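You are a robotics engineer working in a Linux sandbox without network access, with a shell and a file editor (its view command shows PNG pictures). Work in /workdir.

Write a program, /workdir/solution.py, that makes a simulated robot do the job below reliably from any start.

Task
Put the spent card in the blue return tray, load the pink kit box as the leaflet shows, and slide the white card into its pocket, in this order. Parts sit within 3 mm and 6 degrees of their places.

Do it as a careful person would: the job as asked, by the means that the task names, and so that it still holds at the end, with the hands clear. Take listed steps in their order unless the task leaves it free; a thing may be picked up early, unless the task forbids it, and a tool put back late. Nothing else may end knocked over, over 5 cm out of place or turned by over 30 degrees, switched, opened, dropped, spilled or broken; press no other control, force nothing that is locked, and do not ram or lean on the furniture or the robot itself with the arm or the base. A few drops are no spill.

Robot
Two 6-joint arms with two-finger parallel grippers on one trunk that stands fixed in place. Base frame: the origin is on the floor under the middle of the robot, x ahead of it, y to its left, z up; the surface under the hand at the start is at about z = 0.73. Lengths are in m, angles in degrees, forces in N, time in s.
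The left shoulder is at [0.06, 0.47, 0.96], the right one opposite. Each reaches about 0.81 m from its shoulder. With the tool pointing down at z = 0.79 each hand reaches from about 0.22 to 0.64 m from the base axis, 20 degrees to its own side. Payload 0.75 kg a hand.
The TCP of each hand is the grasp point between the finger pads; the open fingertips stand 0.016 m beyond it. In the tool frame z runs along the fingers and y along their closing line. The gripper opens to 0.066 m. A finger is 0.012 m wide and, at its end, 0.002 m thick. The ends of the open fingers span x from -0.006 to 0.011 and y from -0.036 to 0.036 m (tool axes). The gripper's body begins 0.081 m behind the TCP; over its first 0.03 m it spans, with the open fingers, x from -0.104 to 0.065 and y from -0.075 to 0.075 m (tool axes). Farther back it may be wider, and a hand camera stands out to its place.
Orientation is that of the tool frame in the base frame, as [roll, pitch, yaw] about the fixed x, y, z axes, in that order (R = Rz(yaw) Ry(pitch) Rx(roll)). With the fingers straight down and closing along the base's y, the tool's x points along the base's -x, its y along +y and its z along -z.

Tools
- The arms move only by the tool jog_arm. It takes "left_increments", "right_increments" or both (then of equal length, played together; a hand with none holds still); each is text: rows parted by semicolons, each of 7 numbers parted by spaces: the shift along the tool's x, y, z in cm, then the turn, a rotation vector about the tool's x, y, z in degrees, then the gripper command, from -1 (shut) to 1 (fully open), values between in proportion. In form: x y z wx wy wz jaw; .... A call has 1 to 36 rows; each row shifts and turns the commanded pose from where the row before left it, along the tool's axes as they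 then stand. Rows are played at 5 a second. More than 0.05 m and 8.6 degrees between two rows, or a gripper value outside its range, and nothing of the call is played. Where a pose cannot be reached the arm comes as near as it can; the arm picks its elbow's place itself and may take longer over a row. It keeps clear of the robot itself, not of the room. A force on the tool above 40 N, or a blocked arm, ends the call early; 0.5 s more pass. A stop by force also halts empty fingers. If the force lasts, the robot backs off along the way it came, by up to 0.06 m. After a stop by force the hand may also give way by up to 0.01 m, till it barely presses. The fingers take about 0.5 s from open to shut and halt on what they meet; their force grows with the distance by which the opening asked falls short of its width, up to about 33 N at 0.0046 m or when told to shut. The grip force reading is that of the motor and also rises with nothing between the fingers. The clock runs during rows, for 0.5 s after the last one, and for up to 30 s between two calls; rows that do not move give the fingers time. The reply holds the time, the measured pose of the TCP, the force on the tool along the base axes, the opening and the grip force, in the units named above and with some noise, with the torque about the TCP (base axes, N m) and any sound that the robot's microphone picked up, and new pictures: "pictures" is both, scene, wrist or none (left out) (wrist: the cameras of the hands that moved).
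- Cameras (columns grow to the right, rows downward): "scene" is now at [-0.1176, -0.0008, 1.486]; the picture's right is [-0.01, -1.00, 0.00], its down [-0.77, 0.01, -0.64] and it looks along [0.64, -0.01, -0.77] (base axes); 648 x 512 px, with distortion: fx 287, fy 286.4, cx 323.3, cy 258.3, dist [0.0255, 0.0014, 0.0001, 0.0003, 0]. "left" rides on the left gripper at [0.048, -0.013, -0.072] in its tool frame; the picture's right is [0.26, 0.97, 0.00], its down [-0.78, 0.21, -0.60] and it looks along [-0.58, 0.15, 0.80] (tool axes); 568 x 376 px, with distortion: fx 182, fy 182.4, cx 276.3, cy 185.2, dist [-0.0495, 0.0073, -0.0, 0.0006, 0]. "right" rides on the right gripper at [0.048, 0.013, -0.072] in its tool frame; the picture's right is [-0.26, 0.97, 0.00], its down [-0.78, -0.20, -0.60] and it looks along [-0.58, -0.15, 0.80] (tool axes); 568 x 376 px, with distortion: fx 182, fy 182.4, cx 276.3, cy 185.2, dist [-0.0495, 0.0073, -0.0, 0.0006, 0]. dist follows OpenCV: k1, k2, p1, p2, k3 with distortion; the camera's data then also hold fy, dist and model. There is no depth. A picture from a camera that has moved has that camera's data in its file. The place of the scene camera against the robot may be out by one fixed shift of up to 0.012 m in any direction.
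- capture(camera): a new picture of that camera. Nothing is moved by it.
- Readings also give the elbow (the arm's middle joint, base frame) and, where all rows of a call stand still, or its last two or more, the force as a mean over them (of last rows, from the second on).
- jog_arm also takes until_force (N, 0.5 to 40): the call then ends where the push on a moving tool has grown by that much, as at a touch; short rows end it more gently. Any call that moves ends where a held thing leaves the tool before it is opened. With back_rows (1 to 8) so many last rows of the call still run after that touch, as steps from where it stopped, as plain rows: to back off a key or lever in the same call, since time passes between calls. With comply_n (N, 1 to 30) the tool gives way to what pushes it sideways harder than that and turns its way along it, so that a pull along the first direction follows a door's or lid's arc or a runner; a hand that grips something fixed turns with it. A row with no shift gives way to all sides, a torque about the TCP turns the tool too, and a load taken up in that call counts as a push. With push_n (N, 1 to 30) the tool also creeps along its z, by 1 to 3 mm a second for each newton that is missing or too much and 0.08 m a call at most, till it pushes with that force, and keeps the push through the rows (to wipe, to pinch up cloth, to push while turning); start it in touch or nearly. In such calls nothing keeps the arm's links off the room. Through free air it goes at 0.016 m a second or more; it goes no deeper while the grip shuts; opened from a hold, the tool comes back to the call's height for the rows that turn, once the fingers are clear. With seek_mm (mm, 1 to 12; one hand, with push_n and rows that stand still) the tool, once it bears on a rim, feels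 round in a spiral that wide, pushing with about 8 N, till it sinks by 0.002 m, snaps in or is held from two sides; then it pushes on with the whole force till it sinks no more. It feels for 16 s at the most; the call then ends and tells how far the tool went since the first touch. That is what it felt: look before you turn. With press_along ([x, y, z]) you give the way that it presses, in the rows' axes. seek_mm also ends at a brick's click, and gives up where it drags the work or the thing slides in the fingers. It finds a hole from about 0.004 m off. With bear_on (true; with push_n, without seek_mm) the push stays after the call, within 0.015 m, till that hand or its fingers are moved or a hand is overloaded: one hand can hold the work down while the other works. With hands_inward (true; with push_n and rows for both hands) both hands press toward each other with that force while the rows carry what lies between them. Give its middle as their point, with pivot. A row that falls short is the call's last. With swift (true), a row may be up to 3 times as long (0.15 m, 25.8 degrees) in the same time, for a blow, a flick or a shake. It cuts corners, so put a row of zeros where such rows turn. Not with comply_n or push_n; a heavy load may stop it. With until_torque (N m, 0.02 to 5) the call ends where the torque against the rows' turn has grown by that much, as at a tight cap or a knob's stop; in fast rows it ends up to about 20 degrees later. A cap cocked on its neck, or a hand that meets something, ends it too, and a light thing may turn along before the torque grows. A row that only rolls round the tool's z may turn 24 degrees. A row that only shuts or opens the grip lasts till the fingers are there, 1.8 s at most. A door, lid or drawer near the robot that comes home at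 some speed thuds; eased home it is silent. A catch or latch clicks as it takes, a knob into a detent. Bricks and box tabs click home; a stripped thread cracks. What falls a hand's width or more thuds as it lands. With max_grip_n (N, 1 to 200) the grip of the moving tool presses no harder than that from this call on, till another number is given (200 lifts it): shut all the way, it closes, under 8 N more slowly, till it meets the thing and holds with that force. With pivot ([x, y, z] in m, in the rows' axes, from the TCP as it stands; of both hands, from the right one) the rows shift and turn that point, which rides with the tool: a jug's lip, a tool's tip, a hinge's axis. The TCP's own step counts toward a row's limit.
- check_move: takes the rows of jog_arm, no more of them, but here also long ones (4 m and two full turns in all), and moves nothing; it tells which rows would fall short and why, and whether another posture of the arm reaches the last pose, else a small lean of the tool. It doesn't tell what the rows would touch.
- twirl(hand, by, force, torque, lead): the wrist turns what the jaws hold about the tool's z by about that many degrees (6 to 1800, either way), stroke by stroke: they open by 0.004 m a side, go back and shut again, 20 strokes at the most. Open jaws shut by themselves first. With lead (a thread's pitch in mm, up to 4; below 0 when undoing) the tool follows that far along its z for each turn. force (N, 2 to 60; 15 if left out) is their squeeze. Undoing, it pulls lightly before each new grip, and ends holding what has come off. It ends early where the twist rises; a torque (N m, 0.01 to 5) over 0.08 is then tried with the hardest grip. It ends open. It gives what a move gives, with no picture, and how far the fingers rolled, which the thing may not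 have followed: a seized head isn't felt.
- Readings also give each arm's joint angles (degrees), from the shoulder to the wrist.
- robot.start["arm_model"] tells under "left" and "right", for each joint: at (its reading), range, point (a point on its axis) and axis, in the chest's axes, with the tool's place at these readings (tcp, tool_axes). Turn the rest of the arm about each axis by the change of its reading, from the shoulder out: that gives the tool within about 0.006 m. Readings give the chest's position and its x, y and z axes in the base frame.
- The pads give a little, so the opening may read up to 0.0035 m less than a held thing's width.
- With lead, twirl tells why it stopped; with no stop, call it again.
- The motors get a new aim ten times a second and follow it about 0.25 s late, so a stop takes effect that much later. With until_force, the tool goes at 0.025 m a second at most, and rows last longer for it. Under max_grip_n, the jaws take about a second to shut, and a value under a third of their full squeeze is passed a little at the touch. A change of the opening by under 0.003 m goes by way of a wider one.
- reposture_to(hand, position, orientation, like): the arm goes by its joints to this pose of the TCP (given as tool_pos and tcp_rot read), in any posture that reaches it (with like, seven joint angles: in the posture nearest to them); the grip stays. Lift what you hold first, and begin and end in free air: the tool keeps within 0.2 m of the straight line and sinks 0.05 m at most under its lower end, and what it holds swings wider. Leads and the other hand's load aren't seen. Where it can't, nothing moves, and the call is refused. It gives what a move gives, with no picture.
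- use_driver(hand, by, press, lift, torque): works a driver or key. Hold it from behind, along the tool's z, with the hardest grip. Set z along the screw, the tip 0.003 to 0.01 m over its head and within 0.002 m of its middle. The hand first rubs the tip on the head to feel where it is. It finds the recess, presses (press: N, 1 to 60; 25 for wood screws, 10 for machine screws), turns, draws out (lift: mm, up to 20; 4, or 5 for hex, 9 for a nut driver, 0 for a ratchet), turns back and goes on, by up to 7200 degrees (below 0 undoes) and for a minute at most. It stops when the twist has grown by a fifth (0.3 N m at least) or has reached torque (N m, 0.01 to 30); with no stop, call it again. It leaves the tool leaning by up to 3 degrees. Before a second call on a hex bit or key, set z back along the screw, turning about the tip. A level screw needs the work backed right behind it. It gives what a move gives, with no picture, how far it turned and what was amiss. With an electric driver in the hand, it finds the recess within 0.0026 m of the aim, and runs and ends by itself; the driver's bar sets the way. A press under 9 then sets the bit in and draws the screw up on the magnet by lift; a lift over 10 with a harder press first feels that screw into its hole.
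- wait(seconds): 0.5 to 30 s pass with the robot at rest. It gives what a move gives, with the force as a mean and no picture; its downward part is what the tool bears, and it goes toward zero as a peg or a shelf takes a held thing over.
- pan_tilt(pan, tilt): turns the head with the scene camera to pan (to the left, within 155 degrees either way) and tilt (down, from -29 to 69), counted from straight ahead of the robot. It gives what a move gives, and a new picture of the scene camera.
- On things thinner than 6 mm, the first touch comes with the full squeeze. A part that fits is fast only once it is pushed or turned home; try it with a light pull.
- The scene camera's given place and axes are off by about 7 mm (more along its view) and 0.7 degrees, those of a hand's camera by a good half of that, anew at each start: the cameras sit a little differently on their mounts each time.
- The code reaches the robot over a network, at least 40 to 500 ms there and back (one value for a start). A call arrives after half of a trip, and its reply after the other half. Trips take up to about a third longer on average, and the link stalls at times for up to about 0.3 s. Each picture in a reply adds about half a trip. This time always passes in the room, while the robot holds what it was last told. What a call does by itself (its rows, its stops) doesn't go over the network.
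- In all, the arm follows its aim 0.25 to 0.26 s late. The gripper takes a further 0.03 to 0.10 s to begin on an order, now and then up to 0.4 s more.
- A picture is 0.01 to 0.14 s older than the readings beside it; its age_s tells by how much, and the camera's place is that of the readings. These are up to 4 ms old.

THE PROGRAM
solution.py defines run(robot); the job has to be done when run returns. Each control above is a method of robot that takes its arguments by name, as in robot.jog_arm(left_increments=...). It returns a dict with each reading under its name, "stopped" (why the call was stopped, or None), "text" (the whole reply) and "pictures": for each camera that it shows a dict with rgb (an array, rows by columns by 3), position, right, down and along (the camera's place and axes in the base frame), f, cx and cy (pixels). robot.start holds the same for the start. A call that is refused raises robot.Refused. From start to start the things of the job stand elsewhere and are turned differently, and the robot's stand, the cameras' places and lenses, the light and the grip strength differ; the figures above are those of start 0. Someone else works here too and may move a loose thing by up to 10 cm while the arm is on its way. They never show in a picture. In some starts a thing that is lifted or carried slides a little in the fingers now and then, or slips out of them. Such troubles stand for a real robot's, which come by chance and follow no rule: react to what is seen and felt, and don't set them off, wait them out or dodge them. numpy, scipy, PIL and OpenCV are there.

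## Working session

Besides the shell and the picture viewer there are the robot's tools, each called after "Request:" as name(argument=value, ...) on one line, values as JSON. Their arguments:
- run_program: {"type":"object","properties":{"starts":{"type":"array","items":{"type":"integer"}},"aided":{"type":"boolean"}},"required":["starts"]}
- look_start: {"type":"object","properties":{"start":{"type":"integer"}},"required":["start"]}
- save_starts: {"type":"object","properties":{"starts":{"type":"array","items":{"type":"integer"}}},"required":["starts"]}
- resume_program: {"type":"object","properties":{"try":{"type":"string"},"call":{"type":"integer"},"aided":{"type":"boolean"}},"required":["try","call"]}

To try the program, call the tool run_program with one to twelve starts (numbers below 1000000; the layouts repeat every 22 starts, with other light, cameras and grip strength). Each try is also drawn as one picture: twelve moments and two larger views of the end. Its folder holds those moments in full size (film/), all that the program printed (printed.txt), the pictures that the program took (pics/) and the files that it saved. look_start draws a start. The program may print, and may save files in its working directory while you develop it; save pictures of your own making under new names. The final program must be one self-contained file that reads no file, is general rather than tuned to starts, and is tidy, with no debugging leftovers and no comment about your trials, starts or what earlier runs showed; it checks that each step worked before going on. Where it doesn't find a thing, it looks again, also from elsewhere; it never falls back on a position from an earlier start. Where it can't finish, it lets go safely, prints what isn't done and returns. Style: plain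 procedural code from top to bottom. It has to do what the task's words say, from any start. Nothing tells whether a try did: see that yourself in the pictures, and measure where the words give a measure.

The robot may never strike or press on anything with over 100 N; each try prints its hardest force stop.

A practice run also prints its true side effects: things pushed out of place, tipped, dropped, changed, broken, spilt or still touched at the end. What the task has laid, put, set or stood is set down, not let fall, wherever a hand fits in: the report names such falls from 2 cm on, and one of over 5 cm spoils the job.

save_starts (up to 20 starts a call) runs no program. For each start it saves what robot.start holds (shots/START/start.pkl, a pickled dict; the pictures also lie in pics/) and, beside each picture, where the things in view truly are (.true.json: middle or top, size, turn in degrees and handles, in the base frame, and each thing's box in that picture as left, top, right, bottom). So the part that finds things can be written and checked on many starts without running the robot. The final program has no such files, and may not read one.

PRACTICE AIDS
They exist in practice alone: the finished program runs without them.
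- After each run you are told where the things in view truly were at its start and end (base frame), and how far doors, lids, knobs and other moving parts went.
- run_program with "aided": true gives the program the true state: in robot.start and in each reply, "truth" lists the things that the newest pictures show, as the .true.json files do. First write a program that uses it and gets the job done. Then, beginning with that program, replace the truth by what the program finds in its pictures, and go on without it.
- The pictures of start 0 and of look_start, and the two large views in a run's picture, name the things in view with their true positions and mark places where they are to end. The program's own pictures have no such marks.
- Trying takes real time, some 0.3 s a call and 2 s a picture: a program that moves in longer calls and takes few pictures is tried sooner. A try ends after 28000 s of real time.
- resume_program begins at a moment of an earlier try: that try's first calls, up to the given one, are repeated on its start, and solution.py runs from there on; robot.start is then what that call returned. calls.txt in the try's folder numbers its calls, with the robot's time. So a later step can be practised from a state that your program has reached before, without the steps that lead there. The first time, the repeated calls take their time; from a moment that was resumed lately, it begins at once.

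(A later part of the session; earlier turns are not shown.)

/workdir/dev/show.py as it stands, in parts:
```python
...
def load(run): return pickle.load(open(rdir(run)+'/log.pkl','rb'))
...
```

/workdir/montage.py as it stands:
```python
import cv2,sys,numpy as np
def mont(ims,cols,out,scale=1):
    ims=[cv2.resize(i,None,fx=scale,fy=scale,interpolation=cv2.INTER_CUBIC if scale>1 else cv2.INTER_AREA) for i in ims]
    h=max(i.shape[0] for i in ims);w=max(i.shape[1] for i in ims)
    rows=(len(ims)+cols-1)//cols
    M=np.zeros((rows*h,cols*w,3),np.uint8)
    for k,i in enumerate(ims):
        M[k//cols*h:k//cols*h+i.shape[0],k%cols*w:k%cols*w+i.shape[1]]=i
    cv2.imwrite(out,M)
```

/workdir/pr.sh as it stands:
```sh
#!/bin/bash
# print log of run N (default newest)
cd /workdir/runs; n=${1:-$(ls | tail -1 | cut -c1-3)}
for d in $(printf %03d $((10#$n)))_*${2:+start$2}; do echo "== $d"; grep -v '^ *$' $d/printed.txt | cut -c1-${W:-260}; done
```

```bash
cd /workdir && cat src/30_motion.py src/40_parts.py dev/e4.py dev/harness.py dev/show.py
```

```text
# ---------------------------------------------------------------- things and clearance

# A thing's own frame is at the middle of its foot. Plates are long in x and thin in y.
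SIZES = {"pin": (0.03, 0.03, 0.05), "stopper": (0.031, 0.027, 0.034), "bump stop": (0.04, 0.04, 0.046),
         "divider": (0.262, 0.003, 0.096), "spent card": (0.21, 0.001, 0.074), "white card": (0.21, 0.001, 0.074),
         "tray": (0.235, 0.11, 0.045)}


def size_of(thing):
    return np.array(SIZES[thing["kind"]])


def pose_of(thing):
    return tool_of(thing["hand"]) @ thing["pose"] if thing["at"] == "hand" else thing["pose"]


def corners(size):
    return np.array(list(itertools.product((-0.5, 0.5), (-0.5, 0.5), (0, 1)))) * size


def skin(low, high, step=0.012):
    """Points all over the faces of a block."""
    grid = np.array(list(itertools.product(*[np.linspace(a, b, int(np.ceil((b - a) / step)) + 1) for a, b in zip(low, high)])))
    return grid[(np.isclose(grid, low) | np.isclose(grid, high)).any(1)]


def block(low, high, pose=np.eye(4)):
    low, high = np.array(low, float), np.array(high, float)
    return inverse(pose @ shift(*(low + high) / 2)), (high - low) / 2


BODY_BLOCKS = [((-0.021, -0.073, -0.1), (0.021, 0.073, -0.076)), ((-0.03, -0.035, -0.1), (0.032, 0.035, -0.085)),
               ((-0.04, -0.02, -0.135), (0.015, 0.02, -0.1)), ((-0.11, -0.022, -0.137), (-0.04, 0.022, -0.096))]
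BODY = np.vstack([skin(*b) for b in BODY_BLOCKS])
WRIST = skin((-0.025, -0.033, -0.035), (0.07, 0.033, 0.035), 0.02)
FORE = np.vstack([skin((-0.11, -0.033, -0.035), (0, 0.033, 0.03), 0.025), skin((-0.3, -0.02, -0.02), (-0.11, 0.02, 0.02), 0.04)])
LENS = np.vstack([skin((-0.009, -0.009, -0.018), (0.009, 0.009, 0), 0.009)])
FINGER = np.array([(x, y, z) for z in np.r_[0.016:-0.076:-0.0065] for x in
                   np.linspace(np.interp(-z, (-0.016, 0.055, 0.076), (-0.002, -0.027, -0.02)),
                               np.interp(-z, (-0.016, 0.035, 0.05, 0.062, 0.076), (0.009, 0.018, 0.03, 0.023, 0.02)), 3)
                   for y in (np.interp(-z, (-0.016, 0.06), (0, 0.006)), np.interp(-z, (-0.016, 0.035), (0.002, 0.0235)))])


def fixtures():
    """The table, the box on its track, the leaflet behind it and the robot's own plate, as blocks."""
    blocks = [block((-1, -2, -1), (1, 2, 0)), block((-0.195, -0.215, 0), (0.2, 0.215, 0.042)),
              block((-0.17, -0.205, 0), (0.17, 0.205, 0.07)), block((-0.14, -0.19, 0), (0.14, 0.19, FOAM)),
              block((-0.16, -0.114, 0.133), (-0.148, 0.114, 0.182)), block((0.19, -0.23, 0), (0.5, 0.23, 0.6)),
              block((-1, -1, 0), (0.17, 1, 0.86), world["base"])]
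    for half in (np.eye(4), turn("z", 180)):
        blocks += [block((INNER[0], -OUTER[1], 0), (OUTER[0], OUTER[1], RIM), half),
                   block((-OUTER[0], INNER[1], 0), (OUTER[0], OUTER[1], RIM - 0.012), half),
                   block((-OUTER[0], RIM_INNER[1], 0), (OUTER[0], OUTER[1], RIM), half)]
    return blocks


def blocks_of(thing, pose):
    x, y, z = size_of(thing) * (0.5, 0.5, 1)
    if thing["kind"] == "tray":
        return [block(*b, pose @ half) for half in (np.eye(4), turn("z", 180))
                for b in (((x - 0.006, -y, 0), (x, y, z)), ((-x, y - 0.006, 0), (x, y, z)))]
    if thing["kind"] in NESTS:
        return [block((-0.9 * r, -0.9 * r, low), (0.9 * r, 0.9 * r, high), pose) for r, low, high in PROFILES[thing["kind"]]]
    return [block((-x, -y, 0), (x, y, z), pose)]


def arm_blocks(hand):
    tool, frames = true_chain(hand, arms[hand]["q"])
    return [block(*b, tool) for b in BODY_BLOCKS] + [
        block((-0.03, -0.057, -0.08), (0.065, 0.057, 0.016), tool), block(WRIST.min(0), WRIST.max(0), frames[4]),
        block(FORE.min(0), FORE.max(0), frames[3])]


def obstacles(hand, but=(), other_arm=True):
    """All that the arm and what it holds must keep clear of."""
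    blocks = fixtures() + (arm_blocks(OTHER[hand]) if other_arm else [])
    for thing in things:
        if thing is not arms[hand]["held"] and not any(thing is t for t in but):
            blocks += blocks_of(thing, pose_of(thing))
    return np.array([b[0] for b in blocks]), np.array([b[1] for b in blocks])


def distance(points, blocks):
    """The least distance between points and blocks, up to 0.06 m; below zero where they overlap."""
    frames, halves = blocks
    middle = (points.min(0) + points.max(0)) / 2
    away = np.maximum(np.abs(frames[:, :3, :3] @ middle + frames[:, :3, 3]) - halves, 0)
    near = np.linalg.norm(away, axis=1) < np.linalg.norm(points.max(0) - middle) + 0.06
    if not near.any():
        return 0.06
    gap = np.abs(frames[near, :3, :3] @ points.T + frames[near, :3, 3:]) - halves[near, :, None]
    deepest = gap.max(1).min()
    return deepest if deepest < 0 else min(np.sqrt(np.square(np.maximum(gap, 0)).sum(1).min()), 0.06)


def clearance(hand, q, width, blocks, load=None):
    """How near the arm comes to the blocks at these joint readings; load are points that ride with the tool."""
    if q is None:
        return -1.0
    tool, frames = true_chain(hand, q)
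    finger = FINGER + [0, width / 2, 0]
    groups = [apply(tool, np.vstack([finger, finger * [1, -1, 1]])),
              apply(tool, np.vstack([BODY, apply(mount_of(hand), LENS)])),
              np.vstack([apply(frames[4], WRIST), apply(frames[3], FORE)])]
    least = 0.06
    for points in groups + ([] if load is None else [apply(tool, load)]):
        least = min(least, distance(points, blocks))
        if least < 0:
            break
    return least


def load_of(hand):
    held = arms[hand]["held"]
    if held is None:
        return None
    x, y, z = size_of(held) * (0.5, 0.5, 1)
    return apply(held["pose"], skin((-x, -y, 0), (x, y, z)))


# ---------------------------------------------------------------- moving

def play(hand, commands, rest=0):
    """Send the arm through these joint commands."""
    arm, rows = arms[hand], []
    pose = arm["command"]
    for q in commands:
        goal = chain(hand, q)[0]
        step = untwist(inverse(pose) @ goal)
        count = int(max(np.linalg.norm(step[:3]) / 0.045, np.linalg.norm(step[3:]) / (8 * DEG))) + 1
        for k in range(count):
            after = blend(pose, goal, 1 / (count - k))
            rows.append(untwist(inverse(pose) @ after) * np.repeat([100, 1 / DEG], 3))
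            pose = after
    rows += [np.zeros(6)] * rest
    for k in range(0, len(rows), 36):
        text = "; ".join(" ".join(f"{v:.5f}" for v in (*row, arm["jaw"])) for row in rows[k:k + 36])
        reply = note(world["robot"].jog_arm(**{hand + "_increments": text}))
        if reply["stopped"]:
            arm["command"] = read_pose(reply, hand)
            raise Trouble(f"the {hand} arm stopped: {reply['stopped']}")
    arm["command"] = pose


def commanded(hand):
    q = solve_joints(hand, arms[hand]["command"])
    return arms[hand]["q"] if q is None else q


def follow(hand, path, rest=1, keep=0.06 * DEG):
    """Go through these joint readings. Friction makes each joint trail its command, so the command leads by as much."""
    arm = arms[hand]
    command, last, commands = commanded(hand), arm["q"], []
    start, way = arm["q"], np.zeros(6)
    for q in path:
        moving = np.abs(q - last) > keep
        way = np.where(moving, np.sign(q - last), way)
        command = np.where(moving, q - np.where(way > 0, arm["lag"][0], arm["lag"][1]), command)
        command[2] = max(command[2], JOINT_LOW[2] - DEG)
        last = np.where(moving, q, last)
        commands.append(command)
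    play(hand, commands, rest)
    return way, start


def learn(hand, way, start):
    """Keep how far each joint trailed its command in a move through free air."""
    arm = arms[hand]
    trail = arm["q"] - commanded(hand)
    for j in np.flatnonzero(way):
        k = int(way[j] < 0)
        stuck = abs(arm["q"][j] - start[j]) < 0.05 * DEG
        arm["lag"][k, j] += 0.7 * (trail[j] - arm["lag"][k, j]) - stuck * way[j] * 0.05 * DEG
        if (arm["lag"][1, j] - arm["lag"][0, j]) < 0:
            arm["lag"][1 - k, j] = arm["lag"][k, j]


def straight(hand, start, goal, step):
    """The joint readings along a straight line of the tool, or None if it leaves the arm's range."""
    move = untwist(inverse(start) @ goal)
    count = int(max(np.linalg.norm(move[:3]) / step, np.linalg.norm(move[3:]) / (step * 200 * DEG))) + 1
    path = [joints_for(hand, within_reach(hand, blend(start, goal, (k + 1) / count), REACH + 0.002)) for k in range(count)]
    return None if any(q is None for q in path) else path


def glide(hand, goal, step=0.01, rest=1, free=True):
    """Move the tool along a straight line, by so much a row."""
    path = straight(hand, tool_of(hand), goal, step)
    if path is None:
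        raise Trouble(f"the {hand} arm does not reach")
    moved = follow(hand, path, rest)
    if free:
        learn(hand, *moved)


def settle(hand, goal, tolerance=0.001, point=(0, 0, 0.01), tries=7):
    """Correct the pose till this point of the tool is within the tolerance of where it should be."""
    for _ in range(tries):
        tool = tool_of(hand)
        if np.linalg.norm(apply(tool, point) - apply(goal, point), axis=-1).max() < tolerance:
            return True
        glide(hand, goal)
    return False


def sweep(a, b):
    """Joint readings from a to b, in steps that suit one row."""
    count = int(np.max(np.abs(b - a) / (np.array([3.2, 3.2, 4, 6, 6, 7]) * DEG))) + 1
    return [a + (b - a) * (k + 1) / count for k in range(count)]


def raised(hand, pose, z):
    return within_reach(hand, shift(0, 0, max(z - pose[2, 3], 0)) @ pose, REACH - 0.004)


def routes(hand, goal):
    """Ways from here to the goal: direct, or up, over and down."""
    here, start, end = tool_of(hand), arms[hand]["q"], joints_for(hand, goal)
    if end is None:
        return
    yield sweep(start, end)
    for z in (0.12, 0.2, 0.27, 0.33, 0.4):
        for back in (0, 0.06):
            first, last = (pose @ shift(0, 0, -back) for pose in (here, goal))
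            legs = [straight(hand, a, b, 0.03) for a, b in (
                (here, first), (first, raised(hand, first, z)), (raised(hand, last, z), last), (last, goal))]
            over = joints_for(hand, raised(hand, last, z))
            if over is not None and all(leg is not None for leg in legs):
                yield legs[0] + legs[1] + sweep(legs[1][-1], over) + legs[2] + legs[3]


def travel(hand, goal, but=()):
    """Go to a pose by the first way that keeps well clear of everything."""
    blocks, load, width = obstacles(hand, but), load_of(hand), arms[hand]["width"]
    ends = [tool_of(hand)[:3, 3], goal[:3, 3]]
    room = [min(clearance(hand, q, width, blocks, load), 0.025) for q in (arms[hand]["q"], joints_for(hand, goal))]
    best, best_spare = None, -0.015
    for path in routes(hand, goal):
        spare = 1.0
        for q in path:
            at = true_chain(hand, q)[0][:3, 3]
            need = min([0.025] + [r - 0.004 + 0.1 * np.linalg.norm(at - end) for r, end in zip(room, ends)])
            gap = clearance(hand, q, width, blocks, load)
            spare = min(spare, gap - need if gap > min(need, 0.003) else -1)
            if spare < best_spare:
                break
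        if spare > best_spare:
            best, best_spare = path, spare
        if spare >= 0:
            break
    if best is None:
        raise Trouble(f"the {hand} arm finds no clear way")
    learn(hand, *follow(hand, best + best[-1:], rest=2))


def grip(hand, width, rest=4):
    """Open or shut the fingers to this width."""
    arms[hand]["jaw"] = float(np.clip(2 * width / OPEN - 1, -1, 1))
    play(hand, [], rest)


def home_pose(hand):
    return world["base"] @ shift(0.33, 0.5 * SIDE[hand], 1.08) @ pointing(0, 0)


def go_home(hand):
    if np.linalg.norm(tool_of(hand)[:3, 3] - home_pose(hand)[:3, 3]) > 0.03:
        travel(hand, home_pose(hand))


def get_ready():
    """Clear the head's view, find the box, and calibrate both arms on it."""
    for hand in HANDS:
        follow(hand, sweep(arms[hand]["q"], joints_for(hand, home_pose(hand))))
    find_box()
    for hand in HANDS:
        s, seen, fingers = SIDE[hand], 0, 0
        for x, y, z, swing, tilt, roll in ((-0.1, 0.08, 0.29, 0, 0, 0), (-0.12, 0.12, 0.28, 0, -12, 50),
                                           (-0.16, 0.02, 0.28, -35, 22, -25), (-0.05, 0.08, 0.27, 35, 25, 20),
                                           (-0.02, 0.03, 0.26, 0, 40, 0), (-0.1, 0.16, 0.27, 10, 5, -45)):
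            pose = shift(x, s * y, z) @ pointing(heading_to(hand, (x, s * y)) + s * swing, tilt) @ turn("z", s * roll)
            travel(hand, within_reach(hand, pose, 0.59))
            view = hand_view(hand)
            if fingers < 2:
                fingers += sight_fingers(hand, view)
                view["pose"] = tool_of(hand) @ mount_of(hand)
            seen += sight_box(hand, view, rough=seen < 3)
        if seen < 4 or not fingers:
            raise Trouble(f"the {hand} camera does not make out the box")
        arms[hand]["settled"] = True
        calibrate(hand)
        go_home(hand)


PROFILES = {"pin": [(0.015, 0, 0.005), (0.01, 0.005, 0.05)], "stopper": [(0.015, 0, 0.01), (0.012, 0.01, 0.034)],
            "bump stop": [(0.02, 0, 0.03), (0.004, 0.03, 0.046)]}
def run(robot):
    begin(robot); get_ready()
    T0={}
    for t in _LOG[0]['truth']: T0.setdefault(t['name'],[]).append(t)
    B=np.array(T0['spent card'][0]['centre'])*[1,1,0]+[.152,0,.73]; dbg('base',fmt(world['base']),B)
    for h in HANDS: dbg(h,arms[h]['cal'][:3]*1e3,arms[h]['cal'][3:21]/DEG,mount_of(h)[:3,3]*1e3,len(arms[h]['sights']),arms[h]['lag']/DEG)
    names={'flanged pin':'pin','hex stopper':'stopper','bump stop':'bump stop','divider':'divider','order card':'white card','spent card':'spent card'}
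    for n,k in names.items():
        for t in T0[n]:
            things.append(dict(kind=k,at='table',pose=shift(*(np.r_[t['centre'][:2],t['foot_top_z'][0]]-B))@turn('z',t['yaw']+(90 if k=='divider' else 0))))
    t=T0['blue return tray'][0];things.append(dict(kind='tray',at='table',pose=shift(*(np.r_[t['top'][:2],.73]-B))@turn('z',t['yaw'])))
    def view(h,target,hd,tilt,back,side=0):
        P=shift(*target)@pointing(hd,tilt)@shift(-back*.55,side,-back)
        c=clearance(h,joints_for(h,P),OPEN,obstacles(h))
        if c<.012: dbg('skip',h,target,hd,tilt,c); return
        travel(h,P) ; ok=settle(h,P); v=hand_view(h); f=fit_box(v,False); dbg(h,target,hd,tilt,ok,'box',f['good'],round(f['share'],2),untwist(f['pose'])*[1e3,1e3,1e3,57,57,57]); sight_box(h,v)
    def cam(h,eye,target,roll=0):
        z=unit(np.array(target,float)-eye);x=unit(np.cross([0,0,1],z));C=shift(*eye);C[:3,:3]=np.column_stack([x,np.cross(z,x),z])
        P=C@turn('x',-roll)@inverse(mount_of(h));c=clearance(h,joints_for(h,P),OPEN,obstacles(h))
        if c<.012: dbg('skip',h,eye,target,c); return
        travel(h,P) ; v=hand_view(h); f=fit_box(v,False); dbg(h,eye,target,'box',f['good'],round(f['share'],2),untwist(f['pose'])*[1e3,1e3,1e3,57,57,57]); sight_box(h,v)
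    h='right'
    for k in NESTS:
        t=max((t for t in things if t['kind']==k),key=lambda t:-t['pose'][1,3] if k!='stopper' else t['pose'][1,3]);p=t['pose'][:3,3]
        for tilt,dz in((0,.04),(35,.035)):
            P=shift(*p)@shift(0,0,SIZES[k][2]+dz)@pointing(heading_to(h,p)+(0 if k!='stopper' else 35),tilt)@shift(0,0,0)
            P=shift(*(-P[:2,2]*.05),-.02*(tilt>0))@P
            c=clearance(h,joints_for(h,P),OPEN,obstacles(h))
            if c>.008: travel(h,P); dbg(k,tilt,settle(h,P)); look(h)
    for eye,tg in(((-.26,-.1,.24),(-.15,-.1,.16)),((-.17,-.2,.27),(-.155,-.1,.17)),((-.22,-.14,.27),(-.15,-.1,.17)),((-.15,-.3,.2),(0,-.2,.05)),((.0,-.4,.2),(.1,-.38,0)),((-.1,-.3,.3),(.2,-.2,.1))):
        cam(h,np.array(eye),tg,15)
    P=shift(-.03,-.06,.16)@pointing(35,20)
    if clearance(h,joints_for(h,P),OPEN,obstacles(h))>.008: travel(h,P); look(h)
    go_home(h); h='left'
    p=[t for t in things if t['kind']=='white card'][0]['pose'][:3,3]
    for eye,tg in((p+(-.15,.03,.17),p+(0,.05,0)),(p+(-.2,.05,.1),p+(0,.05,0)),(p+(-.1,.2,.22),p+(0,.05,0)),(p+(-.08,.03,.25),p+(0,.05,0)),((-.26,.1,.24),(-.15,.1,.16)),((-.155,.18,.28),(-.155,.1,.17))):
        cam(h,np.array(eye),tg,15)
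    go_home(h); head_view()

import pickle as _pk, time as _time, traceback as _tb, sys as _sys
_LOG=[]
class _Rec:
    def __init__(s,robot):
        s._r=robot; s.start=robot.start; s.Refused=robot.Refused; _LOG.append(dict(robot.start,call='start',args={},tag='start'))
    def __getattr__(s,name):
        def f(**k):
            fr=_sys._getframe(1); st=[]
            while fr and len(st)<9 and fr.f_code.co_name not in('run','_main'): st.append(fr.f_code.co_name); fr=fr.f_back
            r=getattr(s._r,name)(**k)
            _LOG.append(dict(r,call=name,args=k,tag='<'.join(st),cal={h:(a['cal'].copy(),a['mount'].copy()) for h,a in arms.items()},base=world.get('base'),head=world.get('head'),
                things=[{a:(b.copy() if isinstance(b,np.ndarray) else b) for a,b in t.items()} for t in things]))
            return r
        return f
def dbg(*a): print(f'[{len(_LOG)-1}]',*a)
def fmt(P): return '(%.1f %.1f %.1f | yaw %.1f lean %.1f)'%(*(P[:3,3]*1e3),yaw_of(P),lean_of(P))
def truth(): 
    return next((r['truth'] for r in reversed(_LOG) if r.get('truth')),[])
np.set_printoptions(suppress=True,linewidth=200,precision=2)
_main=run
def run(robot):
    t=_time.process_time(); w=_time.time()
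    try: _main(_Rec(robot))
    except Exception: print(_tb.format_exc())
    finally:
        _pk.dump(_LOG,open('log.pkl','wb')); print('cpu',_time.process_time()-t,'wall',_time.time()-w,'calls',len(_LOG),'pics',sum(len(r.get('pictures',())) for r in _LOG)); print(' \n'*3000)
import sys,pickle,cv2,glob,numpy as np
sys.path.insert(0,'/workdir')
from montage import mont
def rdir(run):
    a=str(run).split('.')
    return sorted(glob.glob(f'/workdir/runs/{int(a[0]):03d}_*'+(f'start{a[1]}' if len(a)>1 else '')))[0]
def load(run): return pickle.load(open(rdir(run)+'/log.pkl','rb'))
if __name__=='__main__':
    L=load(sys.argv[1]); cols=int(sys.argv[2]); sc=float(sys.argv[3]); ims=[]
    for a in sys.argv[4:]:
        c={'l':'left','r':'right','s':'scene'}[a[-1]]; i=int(a[:-1])
        im=L[i]['pictures'][c]['rgb'][:,:,::-1].copy()
        cv2.putText(im,a,(3,15),0,0.5,(0,0,255),1); ims.append(im)
    mont(ims,cols,'/workdir/tmp/a.png',sc)
```

```bash
cd /workdir && ./pr.sh 7 && python3 - <<'E'
import sys; sys.path.insert(0,'dev')
from show import load
L=load(7)
print([(i,list(r['pictures'])) for i,r in enumerate(L) if r.get('pictures')])
import json
for t in L[0]['truth']: print(json.dumps(t)[:400])
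E
```

```text
== 007_start4
[31] base (-564.9 -1.1 -730.0 | yaw 0.3 lean 0.0) [0.57 0.   0.73]
[31] right [-0.99 -2.49  1.05] [-0.43 -0.24  0.25  1.94  1.27  3.2  -0.33  0.    0.06 -0.11 -0.12  0.09  0.25 -0.09  0.04  0.09 -0.13 -0.07] [ 48.99  14.   -79.21] 8 [[-0.3   0.18 -0.25  0.32 -0.27 -0.34]
 [-0.3   1.18 -0.25  0.32  0.56 -0.18]]
[31] left [6.13 1.94 2.01] [ 0.13 -0.05  0.09 -1.48  2.36  4.67 -0.25  0.33  0.2  -0.12  0.07  0.04 -0.2  -0.2  -0.12 -0.07 -0.26  0.02] [ 53.52 -11.07 -71.13] 8 [[ 0.88 -0.64  0.13 -0.92 -0.44  0.64]
 [ 0.88  0.84  0.27 -0.92  0.3   0.64]]
[35] pin 0 True
[41] bump stop 0 True
[42] skip right [-0.26 -0.1   0.24] (-0.15, -0.1, 0.16) 0.010039314850537018
[44] right [-0.17 -0.2   0.27] (-0.155, -0.1, 0.17) box 350 0.89 [-0.82  0.83  0.32  0.24  0.07  0.09]
[44] skip right [-0.22 -0.14  0.27] (-0.15, -0.1, 0.17) 0.007084127120684042
[46] right [-0.15 -0.3   0.2 ] (0, -0.2, 0.05) box 75 0.97 [-1.13  0.74  3.72  0.05  0.58  0.22]
[48] right [ 0.  -0.4  0.2] (0.1, -0.38, 0) box 0 0.0 [0. 0. 0. 0. 0. 0.]
[50] right [-0.1 -0.3  0.3] (0.2, -0.2, 0.1) box 191 0.96 [-0.4   1.31  1.06  0.16  0.38  0.08]
[53] skip left [-0.15  0.36  0.18] [0.   0.39 0.01] 0.011282025113186588
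[53] skip left [-0.2   0.39  0.11] [0.   0.39 0.01] 0.004619481951825844
[55] left [-0.1   0.54  0.23] [0.   0.39 0.01] box 114 1.0 [-2.83 -1.09  2.46 -0.1  -0.03 -0.49]
[57] left [-0.08  0.36  0.26] [0.   0.39 0.01] box 0 0.0 [0. 0. 0. 0. 0. 0.]
[59] left [-0.26  0.1   0.24] (-0.15, 0.1, 0.16) box 98 0.41 [ 1.1   2.02 -0.97 -0.1   0.03 -0.89]
[61] left [-0.15  0.18  0.28] (-0.155, 0.1, 0.17) box 354 0.88 [ 0.41 -0.14 -0.71 -0.11 -0.2  -0.02]
cpu 6.900419363999999 wall 152.03208994865417 calls 64 pics 30
[(0, ['scene', 'right', 'left']), (1, ['right']), (2, ['left']), (5, ['scene']), (7, ['right']), (9, ['right']), (11, ['right']), (13, ['right']), (15, ['right']), (17, ['right']), (20, ['left']), (22, ['left']), (24, ['left']), (26, ['left']), (28, ['left']), (30, ['left']), (36, ['right']), (42, ['right']), (44, ['right']), (46, ['right']), (48, ['right']), (50, ['right']), (52, ['right']), (55, ['left']), (57, ['left']), (59, ['left']), (61, ['left']), (63, ['scene'])]
{"name": "spent card", "centre": [0.418, 0.0, 0.907], "size": [0.21, 0.001, 0.074], "yaw": -90.0, "tilt": 2, "foot_top_z": [0.87, 0.944]}
{"name": "blue return tray", "top": [0.648, -0.389, 0.733], "size": [0.223, 0.098], "yaw": -85.0}
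{"name": "divider", "centre": [0.588, 0.435, 0.786], "size": [0.003, 0.262, 0.096], "yaw": -100.0, "tilt": 0, "foot_top_z": [0.738, 0.834]}
{"name": "divider", "centre": [0.58, 0.385, 0.786], "size": [0.003, 0.262, 0.096], "yaw": -100.0, "tilt": 0, "foot_top_z": [0.738, 0.834]}
{"name": "flanged pin", "centre": [0.334, -0.367, 0.755], "size": [0.03, 0.03, 0.05], "yaw": -111.0, "tilt": 0, "foot_top_z": [0.73, 0.78]}
{"name": "flanged pin", "centre": [0.457, -0.239, 0.755], "size": [0.03, 0.03, 0.05], "yaw": -47.0, "tilt": 0, "foot_top_z": [0.73, 0.78]}
{"name": "flanged pin", "centre": [0.513, -0.431, 0.759], "size": [0.03, 0.03, 0.05], "yaw": 31.0, "tilt": 0, "foot_top_z": [0.734, 0.784]}
{"name": "hex stopper", "centre": [0.336, -0.106, 0.747], "size": [0.031, 0.027, 0.034], "yaw": -149.0, "tilt": 0, "foot_top_z": [0.73, 0.764]}
{"name": "hex stopper", "centre": [0.336, -0.175, 0.747], "size": [0.031, 0.027, 0.034], "yaw": 85.0, "tilt": 0, "foot_top_z": [0.73, 0.764]}
{"name": "hex stopper", "centre": [0.373, -0.243, 0.747], "size": [0.031, 0.027, 0.034], "yaw": -23.0, "tilt": 0, "foot_top_z": [0.73, 0.764]}
{"name": "bump stop", "centre": [0.528, -0.365, 0.757], "size": [0.04, 0.04, 0.046], "yaw": -79.0, "tilt": 0, "foot_top_z": [0.734, 0.78]}
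{"name": "bump stop", "centre": [0.494, -0.52, 0.753], "size": [0.04, 0.04, 0.046], "yaw": -121.0, "tilt": 0, "foot_top_z": [0.73, 0.776]}
{"name": "order card", "centre": [0.571, 0.335, 0.775], "size": [0.21, 0.001, 0.074], "yaw": -10.0, "tilt": 1, "foot_top_z": [0.738, 0.812]}
{"name": "kit box", "centre": [0.564, 0.0, 0.844], "size": [0.396, 0.308, 0.148], "yaw": -90.0, "tilt": 0, "foot_top_z": [0.77, 0.917]}
{"name": "picking tray", "centre": [0.47, -0.365, 0.735], "size": [0.215, 0.185, 0.01], "yaw": -90.0, "tilt": 0, "foot_top_z": [0.73, 0.74]}
{"name": "return tray", "centre": [0.648, -0.389, 0.752], "size": [0.235, 0.11, 0.045], "yaw": -85.0, "tilt": 0, "foot_top_z": [0.73, 0.775]}
```

```bash
cd /workdir && python3 dev/show.py 7 2 1.6 36r 42r 44r 46r 48r 50r
```

```text
(no output)
```

View /workdir/tmp/a.png

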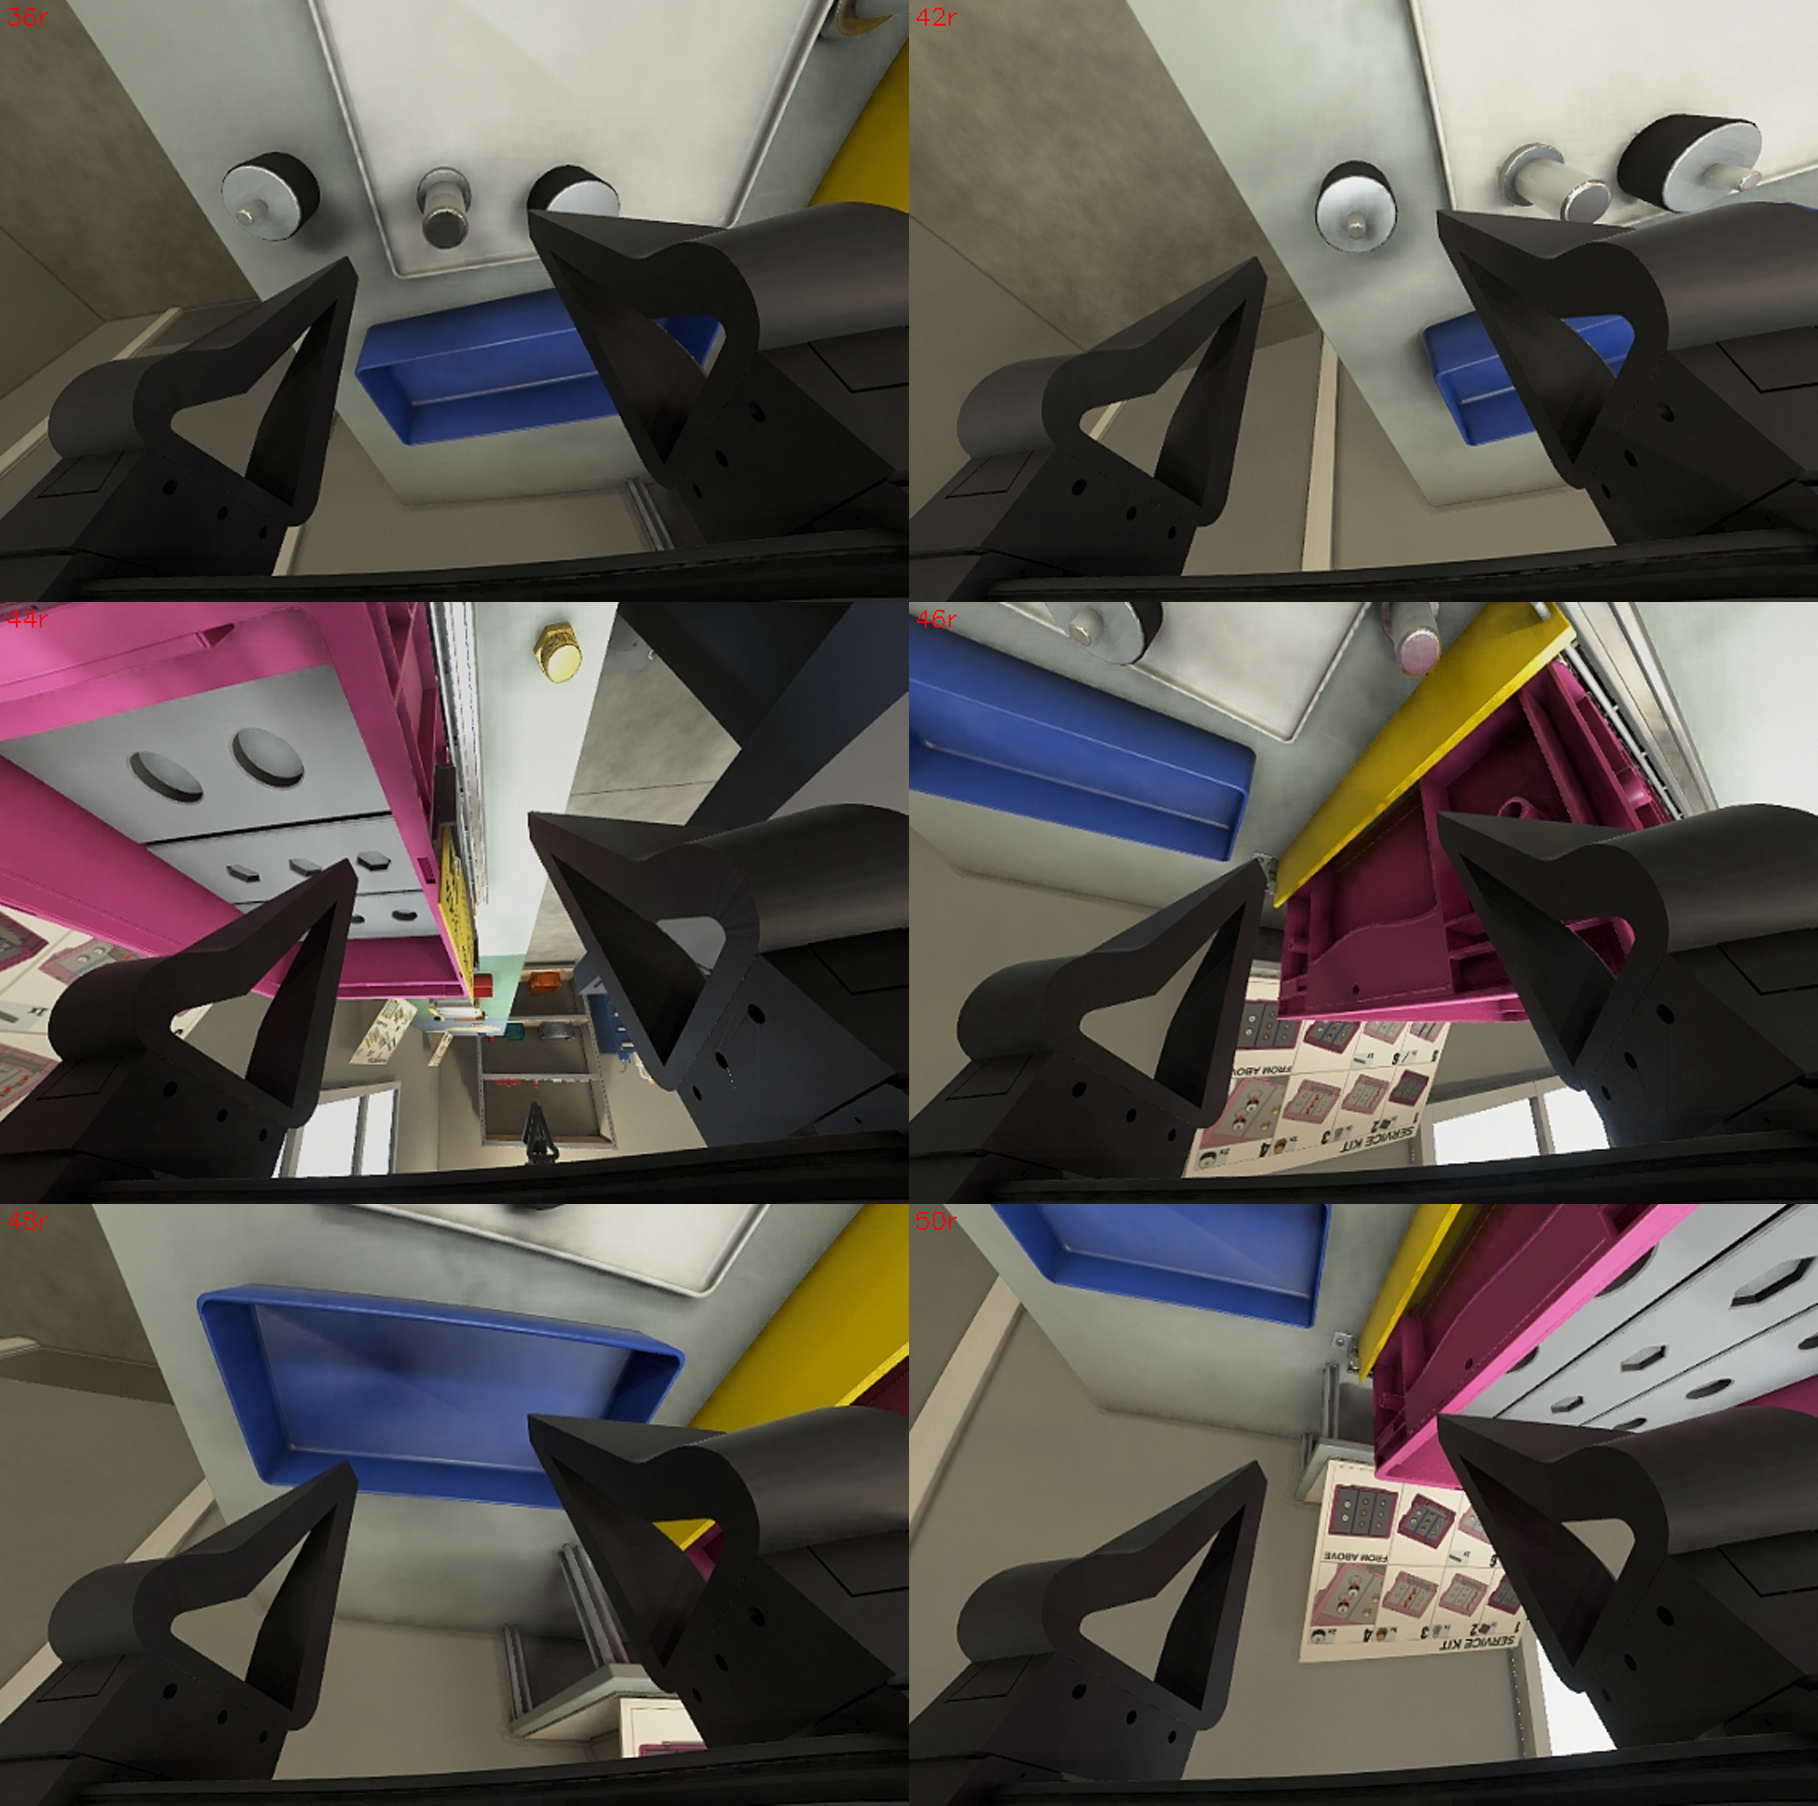

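```bash
cd /workdir && python3 dev/show.py 7 2 1.6 55l 57l 59l 61l 52r 63s
```

```text
(no output)
```

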